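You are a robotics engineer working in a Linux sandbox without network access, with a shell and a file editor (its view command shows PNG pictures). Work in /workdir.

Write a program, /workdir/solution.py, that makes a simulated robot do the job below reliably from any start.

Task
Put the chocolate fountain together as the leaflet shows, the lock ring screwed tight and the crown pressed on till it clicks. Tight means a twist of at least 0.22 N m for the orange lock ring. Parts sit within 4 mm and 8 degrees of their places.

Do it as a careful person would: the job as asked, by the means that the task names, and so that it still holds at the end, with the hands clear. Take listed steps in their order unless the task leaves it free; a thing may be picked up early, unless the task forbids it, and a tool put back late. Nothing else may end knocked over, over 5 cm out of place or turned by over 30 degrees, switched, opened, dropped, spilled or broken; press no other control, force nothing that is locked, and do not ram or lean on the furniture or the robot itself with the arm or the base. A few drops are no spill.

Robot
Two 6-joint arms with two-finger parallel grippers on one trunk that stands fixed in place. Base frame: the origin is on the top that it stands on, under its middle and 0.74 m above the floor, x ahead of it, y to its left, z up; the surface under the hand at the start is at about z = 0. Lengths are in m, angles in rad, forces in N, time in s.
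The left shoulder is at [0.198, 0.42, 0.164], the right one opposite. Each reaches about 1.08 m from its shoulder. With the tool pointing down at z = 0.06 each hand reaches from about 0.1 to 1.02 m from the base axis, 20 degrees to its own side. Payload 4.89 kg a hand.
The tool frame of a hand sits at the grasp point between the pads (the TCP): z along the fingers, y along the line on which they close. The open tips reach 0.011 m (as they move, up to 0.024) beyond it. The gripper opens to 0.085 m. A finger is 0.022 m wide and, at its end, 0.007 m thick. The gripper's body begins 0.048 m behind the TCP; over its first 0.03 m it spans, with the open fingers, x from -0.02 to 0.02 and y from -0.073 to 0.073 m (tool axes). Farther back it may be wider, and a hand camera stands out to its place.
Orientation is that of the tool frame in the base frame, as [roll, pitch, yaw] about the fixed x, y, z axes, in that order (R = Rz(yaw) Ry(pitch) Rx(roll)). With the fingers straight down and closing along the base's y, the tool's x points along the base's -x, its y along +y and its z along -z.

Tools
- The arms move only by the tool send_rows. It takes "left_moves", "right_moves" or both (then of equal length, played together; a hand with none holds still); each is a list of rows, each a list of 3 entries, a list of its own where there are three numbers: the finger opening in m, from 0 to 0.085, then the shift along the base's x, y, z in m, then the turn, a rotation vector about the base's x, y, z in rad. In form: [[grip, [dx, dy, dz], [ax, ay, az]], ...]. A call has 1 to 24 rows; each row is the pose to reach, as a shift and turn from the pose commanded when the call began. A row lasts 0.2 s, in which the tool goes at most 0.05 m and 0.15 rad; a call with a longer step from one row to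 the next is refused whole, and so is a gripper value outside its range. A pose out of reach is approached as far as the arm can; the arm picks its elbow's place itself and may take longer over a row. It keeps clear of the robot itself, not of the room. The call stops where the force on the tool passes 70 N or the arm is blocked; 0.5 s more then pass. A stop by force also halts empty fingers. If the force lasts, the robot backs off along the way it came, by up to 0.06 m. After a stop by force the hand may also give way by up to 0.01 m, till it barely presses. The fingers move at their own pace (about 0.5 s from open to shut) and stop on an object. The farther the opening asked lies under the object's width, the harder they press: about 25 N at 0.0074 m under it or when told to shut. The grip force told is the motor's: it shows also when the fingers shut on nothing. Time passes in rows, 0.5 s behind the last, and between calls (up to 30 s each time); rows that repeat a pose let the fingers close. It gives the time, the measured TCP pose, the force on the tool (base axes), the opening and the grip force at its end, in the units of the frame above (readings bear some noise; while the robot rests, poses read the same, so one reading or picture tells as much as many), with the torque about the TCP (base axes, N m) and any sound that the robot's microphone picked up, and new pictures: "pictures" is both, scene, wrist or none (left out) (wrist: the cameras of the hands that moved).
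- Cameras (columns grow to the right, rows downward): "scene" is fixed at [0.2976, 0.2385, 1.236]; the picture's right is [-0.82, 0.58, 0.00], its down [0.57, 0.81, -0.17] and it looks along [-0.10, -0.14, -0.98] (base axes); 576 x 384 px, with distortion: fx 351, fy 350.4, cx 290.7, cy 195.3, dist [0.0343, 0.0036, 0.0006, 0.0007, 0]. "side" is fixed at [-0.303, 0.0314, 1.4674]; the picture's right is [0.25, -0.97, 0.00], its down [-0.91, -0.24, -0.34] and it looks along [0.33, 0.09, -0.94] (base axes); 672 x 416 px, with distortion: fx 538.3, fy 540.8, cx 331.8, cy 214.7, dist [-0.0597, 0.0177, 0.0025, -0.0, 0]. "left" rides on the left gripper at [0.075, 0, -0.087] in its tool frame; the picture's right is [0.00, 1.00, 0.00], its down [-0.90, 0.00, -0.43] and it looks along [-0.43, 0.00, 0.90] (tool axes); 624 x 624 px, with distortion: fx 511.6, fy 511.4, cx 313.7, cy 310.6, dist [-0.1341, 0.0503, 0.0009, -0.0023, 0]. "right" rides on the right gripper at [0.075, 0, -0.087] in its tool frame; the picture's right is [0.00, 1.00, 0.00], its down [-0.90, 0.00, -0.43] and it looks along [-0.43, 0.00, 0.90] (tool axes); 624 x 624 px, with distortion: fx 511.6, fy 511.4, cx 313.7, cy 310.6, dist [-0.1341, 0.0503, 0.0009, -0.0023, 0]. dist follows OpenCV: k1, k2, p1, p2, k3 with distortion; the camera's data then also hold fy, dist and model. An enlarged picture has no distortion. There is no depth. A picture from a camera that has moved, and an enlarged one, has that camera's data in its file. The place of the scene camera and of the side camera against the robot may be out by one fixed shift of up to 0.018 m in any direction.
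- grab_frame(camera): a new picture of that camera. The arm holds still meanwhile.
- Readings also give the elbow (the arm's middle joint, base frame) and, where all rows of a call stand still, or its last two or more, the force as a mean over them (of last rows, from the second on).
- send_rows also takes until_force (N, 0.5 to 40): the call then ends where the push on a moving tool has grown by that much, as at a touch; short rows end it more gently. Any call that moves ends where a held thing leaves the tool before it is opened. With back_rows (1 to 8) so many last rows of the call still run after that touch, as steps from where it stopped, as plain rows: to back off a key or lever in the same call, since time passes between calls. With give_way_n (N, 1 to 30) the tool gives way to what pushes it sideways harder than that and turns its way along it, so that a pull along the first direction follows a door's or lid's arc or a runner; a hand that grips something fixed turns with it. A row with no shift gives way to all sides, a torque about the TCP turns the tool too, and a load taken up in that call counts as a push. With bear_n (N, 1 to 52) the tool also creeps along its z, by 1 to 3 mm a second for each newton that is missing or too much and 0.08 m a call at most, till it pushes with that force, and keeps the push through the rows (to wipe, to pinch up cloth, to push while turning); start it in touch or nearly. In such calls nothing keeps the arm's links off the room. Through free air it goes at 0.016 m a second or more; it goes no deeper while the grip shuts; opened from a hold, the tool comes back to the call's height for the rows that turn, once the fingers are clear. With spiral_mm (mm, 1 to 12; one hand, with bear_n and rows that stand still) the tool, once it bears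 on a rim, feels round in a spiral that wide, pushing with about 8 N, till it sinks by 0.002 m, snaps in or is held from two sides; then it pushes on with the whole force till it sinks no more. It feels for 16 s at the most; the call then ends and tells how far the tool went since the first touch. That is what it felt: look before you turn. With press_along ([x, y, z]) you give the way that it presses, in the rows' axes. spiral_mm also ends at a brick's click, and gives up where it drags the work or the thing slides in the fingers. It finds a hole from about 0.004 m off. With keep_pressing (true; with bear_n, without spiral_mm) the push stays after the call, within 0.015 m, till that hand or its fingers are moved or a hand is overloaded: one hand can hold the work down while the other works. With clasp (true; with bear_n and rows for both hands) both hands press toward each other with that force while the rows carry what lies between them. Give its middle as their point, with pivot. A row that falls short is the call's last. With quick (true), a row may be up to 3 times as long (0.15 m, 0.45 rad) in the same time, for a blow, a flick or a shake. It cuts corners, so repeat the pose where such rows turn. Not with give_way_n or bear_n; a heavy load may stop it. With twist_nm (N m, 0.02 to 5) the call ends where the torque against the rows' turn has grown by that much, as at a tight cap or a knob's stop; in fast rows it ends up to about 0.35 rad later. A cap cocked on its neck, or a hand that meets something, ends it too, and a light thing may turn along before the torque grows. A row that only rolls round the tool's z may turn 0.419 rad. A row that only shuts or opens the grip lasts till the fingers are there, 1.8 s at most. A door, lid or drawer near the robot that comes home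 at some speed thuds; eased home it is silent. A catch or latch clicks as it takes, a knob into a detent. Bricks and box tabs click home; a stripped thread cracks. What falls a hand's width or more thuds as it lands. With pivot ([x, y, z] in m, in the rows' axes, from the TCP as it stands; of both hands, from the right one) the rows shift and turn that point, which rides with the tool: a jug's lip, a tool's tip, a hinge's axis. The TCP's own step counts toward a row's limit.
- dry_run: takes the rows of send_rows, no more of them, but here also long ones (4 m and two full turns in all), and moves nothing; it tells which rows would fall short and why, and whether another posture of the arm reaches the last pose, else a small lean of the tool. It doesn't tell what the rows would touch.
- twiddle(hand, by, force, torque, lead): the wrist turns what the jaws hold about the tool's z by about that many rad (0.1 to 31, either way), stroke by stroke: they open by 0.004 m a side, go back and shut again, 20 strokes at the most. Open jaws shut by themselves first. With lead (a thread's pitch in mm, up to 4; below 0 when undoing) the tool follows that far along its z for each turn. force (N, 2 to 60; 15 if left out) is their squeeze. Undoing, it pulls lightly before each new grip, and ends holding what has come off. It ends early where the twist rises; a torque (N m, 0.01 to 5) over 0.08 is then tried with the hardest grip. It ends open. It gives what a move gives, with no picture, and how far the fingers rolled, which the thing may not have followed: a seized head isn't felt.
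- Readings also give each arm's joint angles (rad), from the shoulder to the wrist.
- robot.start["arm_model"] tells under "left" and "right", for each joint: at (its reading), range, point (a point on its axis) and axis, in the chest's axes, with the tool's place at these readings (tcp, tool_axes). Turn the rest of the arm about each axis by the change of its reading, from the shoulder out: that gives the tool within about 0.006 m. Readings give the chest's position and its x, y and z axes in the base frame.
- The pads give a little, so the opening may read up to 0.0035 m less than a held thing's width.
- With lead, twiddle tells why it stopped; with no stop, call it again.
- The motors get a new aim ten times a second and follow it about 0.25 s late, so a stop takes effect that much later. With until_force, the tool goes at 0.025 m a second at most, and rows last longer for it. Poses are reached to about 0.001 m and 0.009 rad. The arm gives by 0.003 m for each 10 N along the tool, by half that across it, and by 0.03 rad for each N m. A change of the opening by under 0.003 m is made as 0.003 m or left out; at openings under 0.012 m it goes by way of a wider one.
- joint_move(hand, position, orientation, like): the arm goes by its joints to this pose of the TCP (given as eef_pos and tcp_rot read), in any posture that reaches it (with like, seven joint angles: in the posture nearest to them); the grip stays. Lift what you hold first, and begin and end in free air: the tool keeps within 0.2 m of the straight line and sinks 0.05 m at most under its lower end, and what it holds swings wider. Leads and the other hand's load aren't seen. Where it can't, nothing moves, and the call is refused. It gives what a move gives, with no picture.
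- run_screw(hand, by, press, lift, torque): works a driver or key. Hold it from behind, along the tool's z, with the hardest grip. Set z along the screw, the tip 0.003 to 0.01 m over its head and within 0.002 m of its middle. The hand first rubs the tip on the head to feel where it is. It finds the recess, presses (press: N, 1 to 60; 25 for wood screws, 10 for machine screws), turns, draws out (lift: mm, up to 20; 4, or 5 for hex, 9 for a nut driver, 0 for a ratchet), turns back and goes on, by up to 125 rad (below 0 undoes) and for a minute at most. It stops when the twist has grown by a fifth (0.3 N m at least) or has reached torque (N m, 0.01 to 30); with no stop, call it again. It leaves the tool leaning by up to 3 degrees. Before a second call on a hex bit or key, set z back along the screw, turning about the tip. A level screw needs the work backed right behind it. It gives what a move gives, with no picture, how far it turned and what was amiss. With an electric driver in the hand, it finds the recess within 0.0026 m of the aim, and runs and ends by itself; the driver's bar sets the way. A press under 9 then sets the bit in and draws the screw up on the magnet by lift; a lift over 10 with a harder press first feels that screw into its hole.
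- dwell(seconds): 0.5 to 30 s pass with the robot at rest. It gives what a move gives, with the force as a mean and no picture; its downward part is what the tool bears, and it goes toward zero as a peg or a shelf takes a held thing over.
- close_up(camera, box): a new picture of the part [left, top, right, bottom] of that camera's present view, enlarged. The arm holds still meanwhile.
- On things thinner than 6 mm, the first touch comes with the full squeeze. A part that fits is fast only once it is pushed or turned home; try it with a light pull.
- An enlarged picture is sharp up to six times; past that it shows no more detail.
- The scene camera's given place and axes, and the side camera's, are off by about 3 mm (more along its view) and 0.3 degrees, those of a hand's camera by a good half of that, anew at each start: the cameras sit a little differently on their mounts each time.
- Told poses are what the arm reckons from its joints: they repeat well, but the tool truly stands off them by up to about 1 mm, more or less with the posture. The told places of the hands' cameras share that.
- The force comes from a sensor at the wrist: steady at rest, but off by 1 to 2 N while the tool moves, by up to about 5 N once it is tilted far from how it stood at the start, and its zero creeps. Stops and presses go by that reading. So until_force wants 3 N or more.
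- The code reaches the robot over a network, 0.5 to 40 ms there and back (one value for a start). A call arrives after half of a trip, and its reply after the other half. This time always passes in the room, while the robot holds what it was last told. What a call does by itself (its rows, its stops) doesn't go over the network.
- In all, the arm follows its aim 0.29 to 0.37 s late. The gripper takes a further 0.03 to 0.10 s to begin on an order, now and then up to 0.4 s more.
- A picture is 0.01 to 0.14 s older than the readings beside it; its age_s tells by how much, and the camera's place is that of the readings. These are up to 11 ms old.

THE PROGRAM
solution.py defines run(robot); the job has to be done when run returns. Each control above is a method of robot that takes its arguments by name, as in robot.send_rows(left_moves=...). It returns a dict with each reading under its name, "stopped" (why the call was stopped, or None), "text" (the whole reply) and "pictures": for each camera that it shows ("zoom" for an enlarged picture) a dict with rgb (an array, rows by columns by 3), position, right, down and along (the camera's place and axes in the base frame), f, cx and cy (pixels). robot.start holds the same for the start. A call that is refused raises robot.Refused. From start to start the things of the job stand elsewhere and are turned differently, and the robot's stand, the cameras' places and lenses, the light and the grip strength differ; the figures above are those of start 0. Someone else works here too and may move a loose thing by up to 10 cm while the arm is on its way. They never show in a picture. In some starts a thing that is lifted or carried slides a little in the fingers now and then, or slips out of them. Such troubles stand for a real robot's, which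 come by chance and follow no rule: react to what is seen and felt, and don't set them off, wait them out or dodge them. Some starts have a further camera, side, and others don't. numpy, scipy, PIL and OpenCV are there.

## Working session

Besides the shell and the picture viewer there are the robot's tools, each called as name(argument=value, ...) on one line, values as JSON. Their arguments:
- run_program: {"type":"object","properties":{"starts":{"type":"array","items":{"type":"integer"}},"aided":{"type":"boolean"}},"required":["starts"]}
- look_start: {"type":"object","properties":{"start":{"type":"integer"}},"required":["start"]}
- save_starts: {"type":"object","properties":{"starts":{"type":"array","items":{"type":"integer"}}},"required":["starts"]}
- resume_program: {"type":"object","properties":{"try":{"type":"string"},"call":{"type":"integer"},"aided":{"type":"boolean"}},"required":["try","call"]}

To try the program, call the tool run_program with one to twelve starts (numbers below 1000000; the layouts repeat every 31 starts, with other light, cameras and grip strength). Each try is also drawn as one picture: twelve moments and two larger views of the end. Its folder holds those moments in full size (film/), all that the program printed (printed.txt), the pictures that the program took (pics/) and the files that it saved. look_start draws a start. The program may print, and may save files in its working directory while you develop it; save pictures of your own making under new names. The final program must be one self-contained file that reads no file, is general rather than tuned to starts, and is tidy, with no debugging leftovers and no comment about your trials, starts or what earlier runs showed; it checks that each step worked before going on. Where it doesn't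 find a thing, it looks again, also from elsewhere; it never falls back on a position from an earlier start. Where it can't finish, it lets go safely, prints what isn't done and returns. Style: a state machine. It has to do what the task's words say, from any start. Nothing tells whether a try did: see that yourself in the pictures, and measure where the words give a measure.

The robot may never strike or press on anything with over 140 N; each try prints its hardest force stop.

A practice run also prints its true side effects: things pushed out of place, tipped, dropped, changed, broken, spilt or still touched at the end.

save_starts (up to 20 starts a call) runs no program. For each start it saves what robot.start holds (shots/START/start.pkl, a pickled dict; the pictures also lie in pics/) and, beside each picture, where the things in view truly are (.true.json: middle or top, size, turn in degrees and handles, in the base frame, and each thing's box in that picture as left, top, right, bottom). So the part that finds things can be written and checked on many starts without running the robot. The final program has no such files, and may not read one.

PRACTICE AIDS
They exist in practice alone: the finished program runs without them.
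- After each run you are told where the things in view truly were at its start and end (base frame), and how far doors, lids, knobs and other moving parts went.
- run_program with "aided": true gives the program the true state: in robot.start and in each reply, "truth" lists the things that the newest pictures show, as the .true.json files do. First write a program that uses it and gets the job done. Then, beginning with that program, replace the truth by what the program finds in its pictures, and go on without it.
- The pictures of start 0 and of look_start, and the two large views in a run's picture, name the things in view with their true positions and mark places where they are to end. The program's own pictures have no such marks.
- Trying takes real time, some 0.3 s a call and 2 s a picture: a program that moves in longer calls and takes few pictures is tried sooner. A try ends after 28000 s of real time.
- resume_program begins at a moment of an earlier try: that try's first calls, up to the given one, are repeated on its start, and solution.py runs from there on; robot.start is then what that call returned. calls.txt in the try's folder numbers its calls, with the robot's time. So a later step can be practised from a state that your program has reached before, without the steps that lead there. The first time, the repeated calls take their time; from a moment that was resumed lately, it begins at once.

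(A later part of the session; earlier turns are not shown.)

View /workdir/runs/039_start628/film.png

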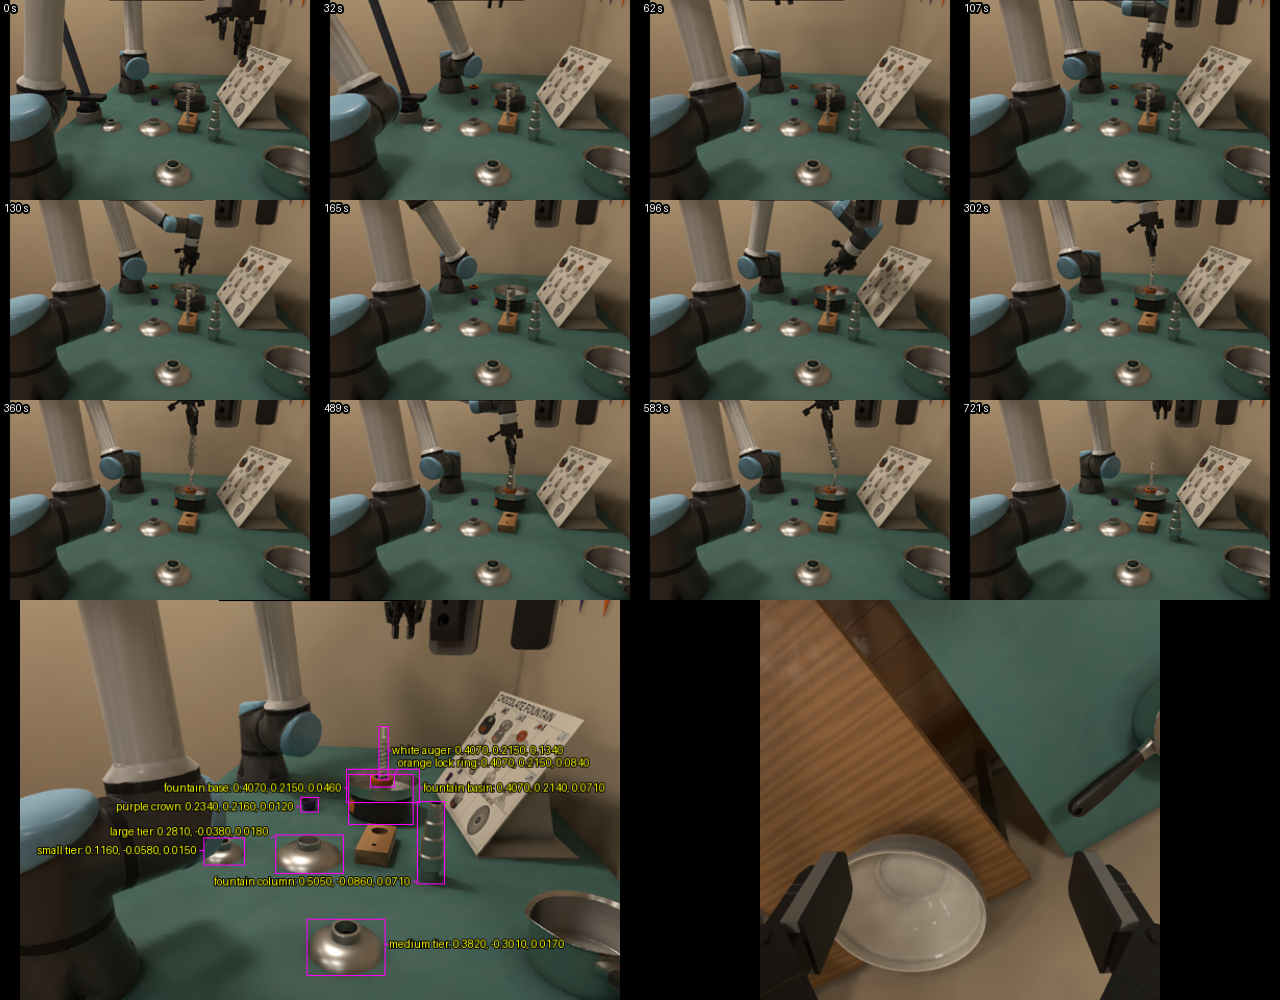

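```bash
cd /workdir && cat src/70_measure.py; grep -E "measure_hold|PRINT|spiral" runs/039_start628/log.txt | cut -c1-250
```

```text
# --------------------------------------------------------------------------------------- measuring from close by

def views_all_round(shop, arm, middle, least_distance):
    """Up to four views of a point, from near and far, with the hand turned differently for each."""
    poses = [arm.gazing(middle, least_distance + more, yaw, slant)
             for yaw in YAWS for more, slant in ((0.0, 0.35), (0.09, 0.2), (0.04, 0.65))]
    usable = np.flatnonzero(shop.visible_shares(arm, poses, middle + 0.04 * circle(8), np.ones(8)) > 0.7)
    usable = usable[np.argsort(arm.kinematics.solve_poses(poses)[usable, 5])]
    for count, sector in enumerate(np.array_split(usable, 4)):
        ranks = np.abs(np.arange(len(sector)) - len(sector) / 2) + len(sector) * (sector % 3 != count % 2)
        path = next(filter(None, (shop.path(arm, poses[i]) for i in sector[np.argsort(ranks)][:3])), None)
        if path:
            arm.move(path)
            yield shop.look(arm)


def calibrate(shop, arm):
    """Find how the camera truly sits on its hand, from views of the fountain with the hand turned all round.

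    The unknown errors are those of the fountain's place, of the camera's place and of the camera's axes.
    """
    height, place = stacked(shop.fitted).solid.height, shop.places[BASE]
    middle = place.p + max(height - 0.06, 0.07) * UP
    expected = np.array([10, 10, 0.7, 1.5, 1.5, 1.5, 3, 3, 3]) * MM
    sightings = [(view.camera, match_fountain(shop, view, shop.fitted, 3 * MM * np.eye(3)))
                 for view in views_all_round(shop, arm, middle, 0.19 + height - middle[2])]
    good = [(camera, match) for camera, match in sightings if match.merit > FOUND]
    if 2 * len(good) < len(sightings):
        if shop.fitted == [BASE]:
            del shop.places[BASE]
        raise Setback(f"the {arm.name} camera does not see the fountain")
    effects, misses = [np.diag(0.4 * MM / expected)], [np.zeros(9)]
    for camera, match in good:
        effects.append(np.hstack([np.eye(3), -camera.R, np.cross(middle - camera.p, camera.R.T).T]))
        misses.append(match.pose.p - flat(place.p))
    errors = np.linalg.lstsq(np.vstack(effects), np.concatenate(misses), rcond=None)[0]
    shop.places[BASE] = Pose(flat(place.p + errors[:3]))
    arm.mount = arm.mount.carry(Pose(errors[3:6], turn(errors[6:])))
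    arm.calibrated = True


def measure_hold(arm):
    """Match the part in the hand in the last picture. It may have slid along the pads and turned between them."""
    part, pose, view = arm.hold.part, arm.held_pose, arm.view(arm.unshaded())
    x, y, z = arm.pose.R.T
    sideways = np.cross(y, pose.axis)
    by_its_rim = part is CROWN              # then it can also rock from side to side
    pivot = part.solid.height if by_its_rim else pose.inward(arm.pose.outward(0.01 * UP))[2]
    shifts, turns = np.array([x, z, 0.15 * y]) * MM, np.array([0.015 * y, (0.1 if by_its_rim else 0.003) * sideways])

    def swung(pose, axis, most):
        hinge = pose.outward(pivot * UP)
        angles = np.arange(0, most, 1.2 * MM / max(part.solid.radius, part.solid.height))
        spins = [turn(angle * axis) for angle in np.r_[angles, -angles[1:]]]
        return [Pose(hinge + spin @ (pose.p - hinge), spin @ pose.R) for spin in spins]

    poses = swung(pose, sideways, 0.22) if by_its_rim else [pose]
    unmoved = view.locate(part.solid, part.colour, poses, 0.4 * shifts, 0.4 * turns, pivot, reach=0.7 * MM)
    poses = swung(unmoved.pose if by_its_rim else pose, y, 0.3)
    moved = view.locate(part.solid, part.colour, poses, 3 * shifts, 3 * turns, pivot, reach=0.01)
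    return unmoved.unless(moved, 0.06 if moved.doubt < 0.8 * MM else 0.25)


def match_fountain(shop, view, parts, shifts):
    """Match the fountain that these parts make. If it turns out to stand elsewhere, that is a setback."""
    fountain, place = stacked(parts), shop.places[BASE]
    match = view.locate(fountain.solid, fountain.colour, [place], shifts)
    if match.edges < 0.55:
        elsewhere = view.locate(fountain.solid, fountain.colour, [place], shifts, reach=0.11)
        if elsewhere.edges > match.edges + 0.2 and elsewhere.merit > FOUND:
            match = elsewhere
    if match.edges > 0.5 and length(flat(match.pose.p - place.p)) > 0.012:
        shop.places[BASE] = Pose(flat(match.pose.p))
        raise Setback("the fountain has moved")
    return match


def sight_fountain(shop, view, parts):
    """Update the fountain's place from a view. Tells whether it showed well enough for that."""
    match = match_fountain(shop, view, parts, np.diag([2, 2, 0.3]) * MM)
    clear = match.edges > 0.55 and match.doubt < 0.8 * MM
    if clear:
        shop.places[BASE] = Pose(flat(match.pose.p))
    return clear


def measure_fitted(shop, view, part):
    """Match a part that is expected on the fountain: in its seat, leaning there, or hanging somewhere above it."""
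    if not sight_fountain(shop, view, shop.fitted + [part]):
        sight_fountain(shop, view, shop.fitted)
    seat = shop.places[BASE].raised(part.seat)
    freedom = np.diag([0.4, 0.4, 2]) * MM, 0.015 * np.eye(3)[:2]
    rises = np.arange(0, part.mouth - part.seat + 0.004, 1.5 * MM)
    guesses = [[seat.raised(rise) for rise in some] for some in np.array_split(rises, 6)]
    if part is AUGER:
        guesses.append([Pose.along(seat.p, UP + slope) for slope in square(0.12, 0.01) if length(slope) < 0.12])
    matches = [view.fit(part.solid, part.colour, seat.raised(rise), *freedom) for rise in (0, 0.003, 0.006)]
    matches += [view.locate(part.solid, part.colour, poses, *freedom, reach=1.5 * MM) for poses in guesses]
    return max(matches, key=merit_of)


def side_views(shop, arm, part):
    """Slanting views of the part's seat, from up to three sides in turn."""
    middle = shop.places[BASE].p + (part.seat + 0.6 * part.solid.height) * UP
    points = np.vstack([middle + part.solid.radius * circle(8) + rise * part.solid.height * UP for rise in (-0.4, 0.4)])
    poses = [arm.gazing(middle, distance, yaw, slant)
             for yaw in YAWS for distance, slant in ((0.26, 0.8), (0.28, 0.55))]
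    merits = shop.visible_shares(arm, poses, points, np.ones(len(points)))
    merits = np.where(merits > 0.5, merits + [0.5 * pose.axis[2] - 0.15 * arm.way_to(pose) for pose in poses], -np.inf)
    for _ in range(3):
        view = shop.look_from_best([(merit, arm, pose) for merit, pose in zip(merits, poses) if merit > -np.inf])
        if view is None:
            raise Setback(f"the {arm.name} camera does not get round the fountain")
        yield view
        merits -= [length(pose.p - arm.pose.p) < 0.1 for pose in poses]
   fit#8 measure_hold basin e=0.89 c=0.87 d=0.08 p=[400.1 243.9 142.6] moved=[0.1 0.1 0.1] lean=0.5 true_err [ 0.  -0.   0.2] tilt 0
PRINT basin: fitted, +0.7 mm from its seat, leaning by 0.1 degrees
   fit#14 measure_hold lock ring e=0.88 c=0.77 d=0.18 p=[464.  158.1 111.6] moved=[-0.2  0.3 -0.1] lean=0.2 true_err [ 0.   0.1 -0.4] tilt 0
PRINT lock ring: screwed tight with 0.37 N m, -0.7 mm from its seat, leaning by 0.7 degrees
   fit#24 measure_hold auger e=0.85 c=0.32 d=0.49 p=[408.6 173.  112.1] moved=[ 0.5  0.1 -0.2] lean=0.3 true_err [ 0.2  0.1 -0.7] tilt 1
PRINT auger: fitted, +0.2 mm from its seat, leaning by 0.2 degrees
   fit#30 measure_hold column e=0.31 c=-0.21 d=0.33 p=[425.9 219.7 228.6] moved=[-0.2 -0.1 -0.6] lean=0.1 true_err [-0.   0.6 15.6] tilt 0
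PRINT column: it stuck 17 mm above its seat
   fit#32 measure_hold column e=0.39 c=-0.46 d=0.74 p=[440.9 221.4 219.3] moved=[ 14.6   3.6 -10.4] lean=0.5 true_err [16.1  4.   6.3] tilt 1
  122 t=388.2  l3 [0,[0.0,0.0,0.0]] {'bear_n': 8,'spiral_mm': 4,'press_along': [0,0,-1]} -> [403.9,213.8,227.9] [-3.138,0.152,-2.885] F[-1.8,-1.3,7.5] M[0.02,-0.07,-0.04] w0.0209 g39.7  {'the left tool went since the first touch': [0.0002, 0.0006, 0.
PRINT column: it stuck 18 mm above its seat
   fit#34 measure_hold column e=0.31 c=-0.22 d=0.34 p=[425.8 218.3 229.2] moved=[-0.1  0.  -0.2] lean=0.3 true_err [-0.   0.6 17.2] tilt 0
  132 t=425.6  l3 [0,[0.0,0.0,0.0]] {'bear_n': 8,'spiral_mm': 4,'press_along': [0,0,-1]} -> [403.3,214.3,227.9] [-3.135,0.159,-2.885] F[-1.7,-2.0,7.8] M[-0.14,-0.08,-0.02] w0.0209 g39.5  {'the left tool went since the first touch': [0.0006, 0.0009, 0
PRINT column: it stuck 18 mm above its seat
   fit#36 measure_hold column e=0.35 c=-0.11 d=0.75 p=[454.2 226.1 228.1] moved=[28.1  7.3 -1. ] lean=11.5 true_err [14.4  3.8 15.7] tilt 1
  142 t=462.8  l3 [0,[0.0,0.0,0.0]] {'bear_n': 8,'spiral_mm': 4,'press_along': [0,0,-1]} -> [403.2,214.2,227.8] [-3.135,0.155,-2.896] F[-1.4,-1.1,8.9] M[0.15,0.07,0.0] w0.0209 g39.6  {'the left tool went since the first touch': [-0.0003, 0.0006, -0.0
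PRINT column: it stuck 18 mm above its seat
   fit#38 measure_hold column e=0.30 c=-0.18 d=0.34 p=[427.  220.4 229.4] moved=[ 0.5  0.2 -0.1] lean=0.2 true_err [ 0.8  0.2 20.4] tilt 0
  149 t=486.4  l3 [0,[0.0,0.0,0.0]] {'bear_n': 8,'spiral_mm': 4,'press_along': [0,0,-1]} -> [406.2,212.6,263.5] [3.129,0.129,-2.884] F[-0.6,-0.7,-0.4] M[0.1,-0.09,0.01] w0.0209 g40.0  {'the left tool went since the first touch': [0.0022, -0.0009, -0.
PRINT column: it stuck 21 mm above its seat
   fit#40 measure_hold column e=0.27 c=-0.22 d=0.34 p=[426.4 219.2 228.8] moved=[ 0.1  0.  -0.1] lean=0.1 true_err [-0.6  0.3 20.8] tilt 1
  156 t=513.0  l3 [0,[0.0,0.0,0.0]] {'bear_n': 8,'spiral_mm': 4,'press_along': [0,0,-1]} -> [399.3,211.7,263.9] [-3.138,0.176,-2.875] F[-0.1,0.0,-0.7] M[0.05,0.07,-0.01] w0.0209 g39.9  {'the left tool went since the first touch': [-0.0037, -0.0015, -
PRINT column: it stuck 20 mm above its seat
   fit#42 measure_hold column e=0.30 c=-0.18 d=0.70 p=[450.8 225.  234.4] moved=[24.6  6.4  4.9] lean=11.9 true_err [10.6  2.5 23.9] tilt 0
  163 t=534.7  l3 [0,[0.0,0.0,0.0]] {'bear_n': 8,'spiral_mm': 4,'press_along': [0,0,-1]} -> [404.1,214.4,263.2] [3.14,0.152,-2.883] F[-0.2,-0.7,-0.4] M[0.11,-0.2,0.0] w0.0209 g40.2  {'the left tool went since the first touch': [0.0004, 0.0003, -0.076
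PRINT column: it stuck 20 mm above its seat
   fit#44 measure_hold column e=0.47 c=-0.54 d=0.66 p=[440.7 222.2 215.4] moved=[ 14.6   3.4 -13.7] lean=1.0 true_err [15.9  3.6  6.4] tilt 0
  170 t=554.4  l3 [0,[0.0,0.0,0.0]] {'bear_n': 8,'spiral_mm': 4,'press_along': [0,0,-1]} -> [382.7,207.0,352.6] [-3.14,0.197,-2.868] F[-1.9,-1.1,3.6] M[0.08,0.11,0.02] w0.0209 g39.8 stopped in row 3 (left hand): it sank and bears again, or is held fr
PRINT column: it stuck 127 mm above its seat
   fit#46 measure_hold column e=0.32 c=-0.01 d=0.36 p=[427.5 219.4 229. ] moved=[-0.   0.1 -0.2] lean=0.2 true_err [-3.8 -1.5  2. ] tilt 19
  178 t=583.4  l3 [0,[0.0,0.0,0.0]] {'bear_n': 8,'spiral_mm': 4,'press_along': [0,0,-1]} -> [386.4,206.9,339.2] [3.14,0.194,-2.88] F[-1.5,-1.0,5.8] M[0.11,-0.11,0.02] w0.0209 g40.2  {'the left tool went since the first touch': [-0.0003, -0.0024, -0.0
PRINT column: it stuck 117 mm above its seat
   fit#48 measure_hold column e=0.30 c=0.01 d=0.36 p=[427.2 219.5 229.2] moved=[0.4 0.1 0. ] lean=0.0 true_err [-1.8 -1.5  3.2] tilt 17
  186 t=611.8  l3 [0,[0.0,0.0,0.0]] {'bear_n': 8,'spiral_mm': 4,'press_along': [0,0,-1]} -> [385.9,208.4,339.1] [-3.14,0.178,-2.862] F[-1.9,-0.7,6.0] M[0.06,-0.14,0.0] w0.0209 g39.6  {'the left tool went since the first touch': [-0.0003, -0.0001, -0.
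PRINT column: it stuck 116 mm above its seat
   fit#50 measure_hold column e=0.30 c=-0.02 d=0.36 p=[426.9 219.4 228.8] moved=[-0.1  0.   0.1] lean=0.3 true_err [-2.9 -0.9  2.8] tilt 18
  194 t=640.1  l3 [0,[0.0,0.0,0.0]] {'bear_n': 8,'spiral_mm': 4,'press_along': [0,0,-1]} -> [385.6,209.3,338.1] [-3.142,0.18,-2.866] F[-1.1,-1.4,8.2] M[0.08,-0.1,0.01] w0.0209 g39.6  {'the left tool went since the first touch': [-0.0008, 0.0004, -0.0
PRINT column: it stuck 116 mm above its seat
   fit#52 measure_hold column e=0.30 c=-0.01 d=0.37 p=[425.5 220.2 228. ] moved=[-0.4 -0.  -0.3] lean=0.4 true_err [-3.  -0.9  2. ] tilt 18
  202 t=668.8  l3 [0,[0.0,0.0,0.0]] {'bear_n': 8,'spiral_mm': 4,'press_along': [0,0,-1]} -> [386.0,209.6,337.7] [-3.14,0.182,-2.888] F[-2.5,-1.2,5.7] M[0.12,-0.02,0.01] w0.0209 g39.4  {'the left tool went since the first touch': [0.0001, 0.001, -0.00
PRINT column: it stuck 115 mm above its seat
   fit#54 measure_hold column e=0.43 c=0.03 d=0.79 p=[447.1 224.5 232.3] moved=[21.2  5.1  3. ] lean=4.2 true_err [13.1  3.   4.1] tilt 18
  209 t=696.5  l3 [0,[0.0,0.0,0.0]] {'bear_n': 8,'spiral_mm': 4,'press_along': [0,0,-1]} -> [377.5,203.7,337.1] [3.137,0.098,-2.885] F[-1.8,-0.7,8.0] M[0.06,0.02,0.01] w0.0209 g39.8  {'the left tool went since the first touch': [0.0008, -0.0029, -0.0
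PRINT column: it stuck 114 mm above its seat
   fit#56 measure_hold column e=0.28 c=0.27 d=0.41 p=[502.3 -87.7  85.2] moved=[ 1.3  0.4 -0.2] lean=0.4 true_err [13.7  3.1  3.2] tilt 14
PRINT Not done: column, large tier, medium tier, small tier, crown
```

```bash
cd /workdir && cat src/15_vision.py; cat t_hold.py; cat show.py
```

```text
# ------------------------------------------------------------------------------------------------------ seeing

FOUND = 0.85                # the least merit of a match that is taken for real from close by


class Lens:
    """How a camera maps directions to pixels."""

    def __init__(self, picture):
        self.focal = np.array([picture["f"], picture.get("fy", picture["f"])])
        self.centre = np.array([picture["cx"], picture["cy"]])
        self.distortion = np.array(picture.get("dist", np.zeros(5)), float)
        self.shape = picture["rgb"].shape[:2]

    def project(self, points):
        """The pixels (column, row) of points in the camera's axes."""
        x, y = np.moveaxis(np.clip(points[..., :2] / np.maximum(points[..., 2:], 1e-6), -1.3, 1.3), -1, 0)
        k1, k2, p1, p2, k3 = self.distortion
        r2 = x * x + y * y
        stretch = 1 + r2 * (k1 + r2 * (k2 + r2 * k3))
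        bent = [x * stretch + 2 * p1 * x * y + p2 * (r2 + 2 * x * x),
                y * stretch + 2 * p2 * x * y + p1 * (r2 + 2 * y * y)]
        return np.stack(bent, axis=-1) * self.focal + self.centre

    def rays(self, pixels):
        """Directions, in the camera's axes, that these pixels look along."""
        rays = np.ones((len(pixels), 3))
        rays[:, :2] = 0
        for _ in range(8):
            rays[:, :2] += (pixels - self.project(rays)) / self.focal
        return unit(rays)


def nearest(pixels, shape):
    """The rows and columns of the nearest pixels; beyond the picture's border, those at the border."""
    return tuple(np.clip(pixels[..., 1 - i] + 0.5, 0, shape[i] - 1).astype(int) for i in (0, 1))


def pick(image, pixels):
    return image[nearest(pixels, image.shape)]


def colour_masks(rgb):
    """Which pixels have which colour. The green table serves as the reference for the camera's tint."""
    light = np.log(cv2.GaussianBlur(rgb.astype(np.float32), (0, 0), 1.2) + 6)
    red, blue = light[..., 0] - light[..., 1], light[..., 2] - light[..., 1]
    table = (red < -0.11) & (blue < 0.02) & (blue > red - 0.02)
    level = light[..., 1] - (np.median(light[table][:, 1]) if table.sum() > 500 else 4.5)
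    orange = (red > 0.55) & (blue < -0.3)
    purple = (blue > 0.3) & (red > -0.1)
    plain = ~(table | orange | purple)
    return {"table": table & (level > -1.0), "orange": orange, "purple": purple, "dark": plain & (level < -0.1),
            "steel": plain & (level > -0.45), "white": plain & (level > -0.1) & (red < 0.3) & (blue > -0.36)}


@dataclass
class Match:
    """Where a solid was seen, and which share of its edges and of its faces looked as they should."""
    pose: Pose
    edges: float = 0.0
    colour: float = 0.0
    doubt: float = np.inf       # how far its place may be off
    shown: float = 0.0          # the share of its outline that was in view

    @property
    def merit(self):
        return self.edges + 0.5 * self.colour

    @property
    def confirms(self):
        """Is it good enough for a thing that was expected about there?"""
        return self.merit > FOUND or self.edges > 0.6

    def unless(self, other, lead):
        """This match, unless the edges of the other one are better by more than the lead."""
        return other if other.edges > self.edges + lead else self


def merit_of(match):
    return match.merit


class View:
    """A picture, the pose of its camera, and the mask of those pixels that the robot does not hide."""

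    WAYS = 8
    EDGE = 0.03

    def __init__(self, lens, camera, rgb, clear):
        self.lens, self.camera, self.rgb, self.clear = lens, camera, rgb, clear
        self.colours = colour_masks(rgb)
        self.light = cv2.GaussianBlur(np.log(rgb.astype(np.float32) + 20), (0, 0), 0.8)

    def project(self, points):
        return self.lens.project(self.camera.inward(points))

    def pixel_size(self, point):
        return length(point - self.camera.p) / self.lens.focal[0]

    @cached_property
    def reduced(self):
        """The same view with a third of the pixels each way."""
        rgb, hidden = (cv2.resize(image, None, fx=1 / 3, fy=1 / 3, interpolation=cv2.INTER_AREA)
                       for image in (self.rgb, 255 * (~self.clear).astype(np.uint8)))
        (f, fy), (cx, cy) = self.lens.focal / 3, (self.lens.centre - 1) / 3
        lens = Lens({"rgb": rgb, "f": f, "fy": fy, "cx": cx, "cy": cy, "dist": self.lens.distortion})
        return View(lens, self.camera, rgb, hidden == 0)

    @cached_property
    def edge_maps(self):
        """For each way that an edge may face: near 1 close to such an edge, near 0 on plain or busy ground."""
        by_column, by_row = (cv2.Sobel(self.light, cv2.CV_32F, *order, scale=1 / 8) for order in ((1, 0), (0, 1)))
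        angles = np.pi * np.arange(self.WAYS, dtype=np.float32) / self.WAYS
        slopes = np.array([length(by_column * np.cos(a) + by_row * np.sin(a)) for a in angles])
        edges = np.clip((slopes - 1.6 * np.roll(slopes, self.WAYS // 2, axis=0) - 0.01) / (1.5 * self.EDGE), 0, 1)
        spread = np.array([cv2.dilate(edge, np.ones((3, 3))) for edge in edges])
        return (spread - 0.6 * np.roll(spread, self.WAYS // 2, axis=0)) * self.clear

    def _outline(self, solid, pose, spacing):
        """Edge points, some pixels apart, and the ways across them in the picture."""
        count = np.clip(0.126 / (spacing * self.pixel_size(pose.p)), 16, 480 / spacing)
        points, tangents = solid.outline(pose.inward(self.camera.p), count)
        points = pose.outward(points)
        along = unit(self.project(points + 0.2 * MM * tangents @ pose.R.T) - self.project(points))
        return points, along[:, ::-1] * [-1, 1]

    def search(self, solid, colour, pose, shifts):
        """The best match of the solid at this pose, moved by one of the shifts."""
        points, across = self._outline(solid, pose, 10)
        ways = np.round(np.arctan2(across[:, 1], across[:, 0]) * self.WAYS / np.pi).astype(int) % self.WAYS
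        pixels = self.project(points + shifts[:, None])
        rows, columns = nearest(pixels, self.clear.shape)
        edges = self._share(self.edge_maps[ways, rows, columns], self.clear[rows, columns])
        best = np.argsort(-edges)[:12]
        colours = self._colour_contrast(solid, colour, pose, points, shifts[best])
        choice = np.argmax(edges[best] + 0.5 * colours)
        return Match(pose.shifted(shifts[best[choice]]), edges[best[choice]], colours[choice])

    @staticmethod
    def _share(good, shown):
        """The good share of what shows. It counts for less where little shows."""
        return (good * shown).sum(axis=-1) / np.maximum(shown.sum(axis=-1), 0.35 * shown.shape[-1] + 1)

    def _colour_contrast(self, solid, colour, pose, outline, shifts):
        """The share of the solid's faces that has the colour, less the share of its surroundings that has it."""
        faces = self.project(pose.outward(solid.surface(pose.inward(self.camera.p))) + shifts[:, None])
        hull = cv2.convexHull(self.project(outline).astype(np.float32))[:, 0]
        hull = np.vstack([hull, hull[:1]])
        gone = np.r_[0, np.cumsum(length(np.diff(hull, axis=0)))]
        rim = np.column_stack([np.interp(np.arange(40) * gone[-1] / 40, gone, side) for side in hull.T])
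        rim += 6 * unit(np.roll(rim, -1, axis=0) - np.roll(rim, 1, axis=0))[:, ::-1] * [1, -1]
        around = rim + (self.project(pose.p + shifts) - self.project(pose.p))[:, None]
        inside, outside = (self._share(pick(self.colours[colour], pixels), pick(self.clear, pixels))
                           for pixels in (faces, around))
        return inside - outside

    def _edge_offsets(self, pixels, across, reach):
        """How far the nearest clear edge lies from each pixel, and how clear it is (0 to 1)."""
        steps = np.arange(-reach - 1, reach + 1.1, 0.5)
        lines = (pixels[:, None] + steps[:, None] * across[:, None]).astype(np.float32)
        light = cv2.remap(self.light, lines, None, cv2.INTER_LINEAR, borderMode=cv2.BORDER_REPLICATE)
        slope = length(light[:, 2:] - light[:, :-2])
        before, here, after = slope[:, :-2], slope[:, 1:-1], slope[:, 2:]
        merit = np.sqrt(here) * ((here >= before) & (here > after)) * np.exp(-(steps[2:-2] / reach) ** 2)
        best = np.arange(len(pixels)), merit.argmax(axis=1)
        vertex = 0.25 * (after - before)[best] / np.maximum((2 * here - before - after)[best], 1e-6)
        strength = np.clip(here[best] / self.EDGE - 0.6, 0, 1) * (merit[best] > 0)
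        return steps[2:-2][best[1]] + np.clip(vertex, -0.25, 0.25), strength

    def fit(self, solid, colour, pose, shifts, turns=(), pivot=0.0):
        """Lay the solid's outline on the picture's edges.

        The solid is free to move along the shifts, and to turn by the turns about the point of its axis at the
        height pivot. The length of each of these vectors tells how much is to be expected.
        """
        shifts, turns = np.reshape(shifts, (-1, 3)), np.reshape(turns, (-1, 3))
        gone = np.zeros(len(shifts) + len(turns))
        for reach in (5, 4, 3, 2, 2, 2):
            points, across = self._outline(solid, pose, 4)
            pixels = self.project(points)
            shown = pick(self.clear, pixels)
            if shown.sum() < 20:
                return Match(pose)
            offsets, strength = self._edge_offsets(pixels, across, reach)
            hinge = pose.outward(pivot * UP)
            motions = [shift + 0 * points for shift in shifts] + [np.cross(axis, points - hinge) for axis in turns]
            effects = np.stack([dot(self.project(points + 0.01 * m) - pixels, across) * 100 for m in motions], axis=1)
            step = 0 * gone
            for _ in range(4):
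                misses = offsets - effects @ step
                weights = 0.3 * shown * strength / (1 + (misses / (0.3 * reach)) ** 2)
                firmness = effects.T @ (weights[:, None] * effects) + np.eye(len(gone))
                step = np.linalg.solve(firmness, effects.T @ (weights * offsets) - gone)
            gone += step
            spin = turn(step[len(shifts):] @ turns)
            pose = Pose(hinge + spin @ (pose.p - hinge) + step[:len(shifts)] @ shifts, spin @ pose.R)
        spread = shifts.T @ np.linalg.inv(firmness)[:len(shifts), :len(shifts)] @ shifts
        edges = self._share(strength * (np.abs(misses) < 1), shown)
        contrast = self._colour_contrast(solid, colour, pose, points, np.zeros((1, 3)))[0]
        return Match(pose, edges, contrast, np.sqrt(np.trace(spread)), shown.mean())

    def scan(self, part, rest, cells):
        """Matches, the best first, of a part that rests on one of the table's cells as it does at the origin."""
        mark = rest.outward(0.8 * part.solid.height * UP)
        reach = int(0.7 * min(part.solid.radius, 0.03) / self.pixel_size(cells.mean(axis=0) + mark)) + 5
        coloured = cv2.blur((self.colours[part.colour] & self.clear).astype(np.float32), (2 * reach + 1,) * 2) > 0.1
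        cells = cells[pick(coloured & self.clear, self.project(cells + mark))]
        tiles = np.round(cells / 0.06)
        matches = []
        for tile in np.unique(tiles, axis=0):
            inside = cells[np.all(tiles == tile, axis=1)]
            middle = inside.mean(axis=0)
            shifts = (inside[:, None] - middle + square(0.005, 0.0025)).reshape(-1, 3)
            matches.append(self.search(part.solid, part.colour, rest.shifted(middle), shifts))
        return sorted(matches, key=merit_of, reverse=True)

    def scan_lying(self, part, cells):
        """Matches, the best first, of a slender part that lies on one of the table's cells."""
        solid, coloured = part.solid, self.colours[part.colour] & self.clear
        middles = cells + 0.8 * solid.radius * UP
        middles = middles[pick(coloured, self.project(middles))]
        streaks = []
        for heading in circle(72)[:36] if len(middles) else ():
            line = middles[:, None] + np.linspace(-0.42, 0.42, 7)[:, None] * solid.height * heading
            on, left, right = (pick(coloured, self.project(line + side * np.cross(UP, heading))).mean(axis=1)
                               for side in (0, solid.radius + 0.008, -solid.radius - 0.008))
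            merits = on - np.maximum(left, right)
            streaks.append((merits.max(), flat(middles[merits.argmax()]), heading))
        streaks.sort(key=lambda streak: -streak[0])
        matches = [self.search(solid, part.colour, solid.lying(way).shifted(middle), square(0.024, 0.002))
                   for merit, middle, heading in streaks[:8] if merit > 0.5 for way in (heading, -heading)]
        return sorted(matches, key=merit_of, reverse=True)

    def locate(self, solid, colour, poses, shifts, turns=(), pivot=0.0, reach=0.012):
        """Search round the poses along the first two of the shifts, then fit the best match.

        A coarse search can take one circle of the outline for the next, so a poor match is searched anew finely.
        """
        def best_in(view, poses, reach):
            steps = square(reach, 1.3 * view.pixel_size(poses[0].p))[:, :2] @ unit(np.array(shifts[:2]))
            found = max((view.search(solid, colour, pose, steps) for pose in poses), key=merit_of)
            return view.fit(solid, colour, found.pose, shifts, turns, pivot)

        pixel = self.pixel_size(poses[0].p)
        coarse = self.reduced if pixel < 0.8 * MM else self
        fine = self if solid.ripple < 2 * pixel else coarse
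        match = fine.fit(solid, colour, best_in(coarse, poses, reach).pose, shifts, turns, pivot)
        if match.edges < 0.65 and fine is not coarse and reach > 0.005:
            match = match.unless(best_in(fine, [match.pose], 0.007), 0.1)
        return match

    def locate_resting(self, part, pose):
        """A loose part that rests in about this pose. A slender one may lean in its hole, or be propped up."""
        solid, spot = part.solid, flat(part.solid.middle(pose))
        sliding, middle = np.diag([3, 3, 0.2]) * MM, solid.MIDDLE * solid.height

        def locate(poses, *freedom, **options):
            return self.locate(solid, part.colour, poses, *freedom, pivot=middle, **options)

        if pose.stands:
            plain = max((locate([Pose(spot + floor * UP)], sliding) for floor in part.floors), key=merit_of)
            if not solid.slender or plain.pose.p[2] < BLOCK_FLOOR / 2:
                return plain
            axes = [unit(UP + slope) for slope in square(0.105, 0.03) if length(slope) < 0.11]
            poses = [Pose.along(spot + (BLOCK_FLOOR + middle) * UP - middle * axis, axis) for axis in axes]
            return plain.unless(locate(poses, sliding, 0.02 * np.eye(3)[:2]), 0.05)
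        if not pose.lies:
            return locate([solid.upside_down.shifted(spot)], sliding)
        step = min(4 * MM / solid.height, 0.1)
        headings = [turn(angle * UP) @ unit(flat(pose.axis)) for angle in np.arange(-3, 4) * step]
        poses = [solid.lying(way).shifted(spot) for way in headings]
        unmoved = locate(poses[3:4], 0.7 * sliding, [0.5 * step * UP], reach=MM)
        plain = unmoved.unless(locate(poses, sliding, [step * UP]), 0.05)
        if not solid.slender:
            return plain
        poses = [solid.tipped(way, dip).shifted(spot) for way in headings[1::2] for dip in np.arange(-7, 8) * 0.06]
        askew = locate(poses, 3 * MM * np.eye(3), [step * UP, 0.04 * np.cross(UP, headings[3])])
        return plain.unless(askew, 0.12) if abs(askew.pose.lean - plain.pose.lean) > 0.05 else plain
"""re-run measure_hold on logged pictures: t_hold.py name runs..."""
from show import *
load('70')
P={p.name:p for p in LEAFLET_ORDER}
name=sys.argv[1];part=P[name]
class A: pass
MOUNT=Pose(np.array([.075,0,-.087]),Rotation.from_matrix(np.array([[0,1,0],[-.9,0,-.43],[-.43,0,.9]]).T).as_matrix())
for r in sorted(sum((glob.glob(f'runs/{p}*') for p in sys.argv[2:]),[])):
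    r=r[5:]
    if not os.path.exists(f'runs/{r}/fits.pkl'): continue
    F=pickle.load(open(f'runs/{r}/fits.pkl','rb'))
    for i in [i for i,f in enumerate(F) if f['who']=='measure_hold' and f['name']==name][::2][:3]:
        f,v=getfit(r,i);a=A();a.hold=A();a.hold.part=part;a.held_pose=Pose(*f['first']);a.view=lambda c:v;a.unshaded=lambda:0
        a.pose=v.camera.carry(MOUNT.relate(Pose(np.zeros(3))))
        t=time.time();m=measure_hold(a)
        print(r,i,f['truth']['tilt'],f"e={m.edges:.2f} c={m.colour:.2f} d={m.doubt*1000:.1f} {((m.pose.outward(part.solid.height/2*UP)-f['truth']['centre'])*1000).round(1)} lean {np.degrees(m.pose.lean):.1f} {time.time()-t:.1f}s")
"""show.py run:idx ... -> m.png overlays of logged fits"""
from dev import *;load('60')
def getfit(run,i,_c={}):
    if run not in _c: _c[run]=pickle.load(open(f'runs/{run}/fits.pkl','rb'))
    f=_c[run][i];rgb=cv2.imdecode(f['jpg'],1)
    return f,View(Lens(dict(f['lens'],rgb=rgb)),Pose(*f['camera']),rgb,np.unpackbits(f['clear']).reshape(624,624)>0)
def draw(v,solid,pose,size=420,crop=True,label=''):
    im=v.rgb.copy();im[~v.clear]=im[~v.clear]*[.7,.7,1.]
    px=v.project(v._outline(solid,pose,4)[0]);ok=px[(px>0).all(1)&(px<624).all(1)]
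    if crop and len(ok):
        c=(ok.max(0)+ok.min(0))/2;r=int(min(312,np.ptp(ok,axis=0).max()/2+25));x0,y0=np.clip(c-r,0,624-2*r).astype(int)
    else: r=312;x0=y0=0
    k=size/(2*r);im=cv2.resize(im[y0:y0+2*r,x0:x0+2*r],(size,size),interpolation=cv2.INTER_CUBIC)
    for p in (px-[x0,y0]+.5)*k-.5:
        if 0<=p[0]<size-1 and 0<=p[1]<size-1: im[int(p[1]+.5),int(p[0]+.5):int(p[0]+2.5)]=(255,0,0)
    cv2.putText(im,label,(3,14),0,.45,(255,255,0));return im
def sheet(ims,n=3):
    while len(ims)%n and len(ims)>n: ims.append(0*ims[0])
    cv2.imwrite('m.png',np.vstack([np.hstack(ims[i:i+n]) for i in range(0,len(ims),n)])[...,::-1])
if __name__=='__main__':
    ims=[]
    for a in sys.argv[1:]:
        run,i=a.split(':');f,v=getfit(run,int(i.rstrip('f')));ims.append(draw(v,Solid(f['profiles']),Pose(*f['pose']),crop=i[-1]!='f',label=a))
    sheet(ims)
```

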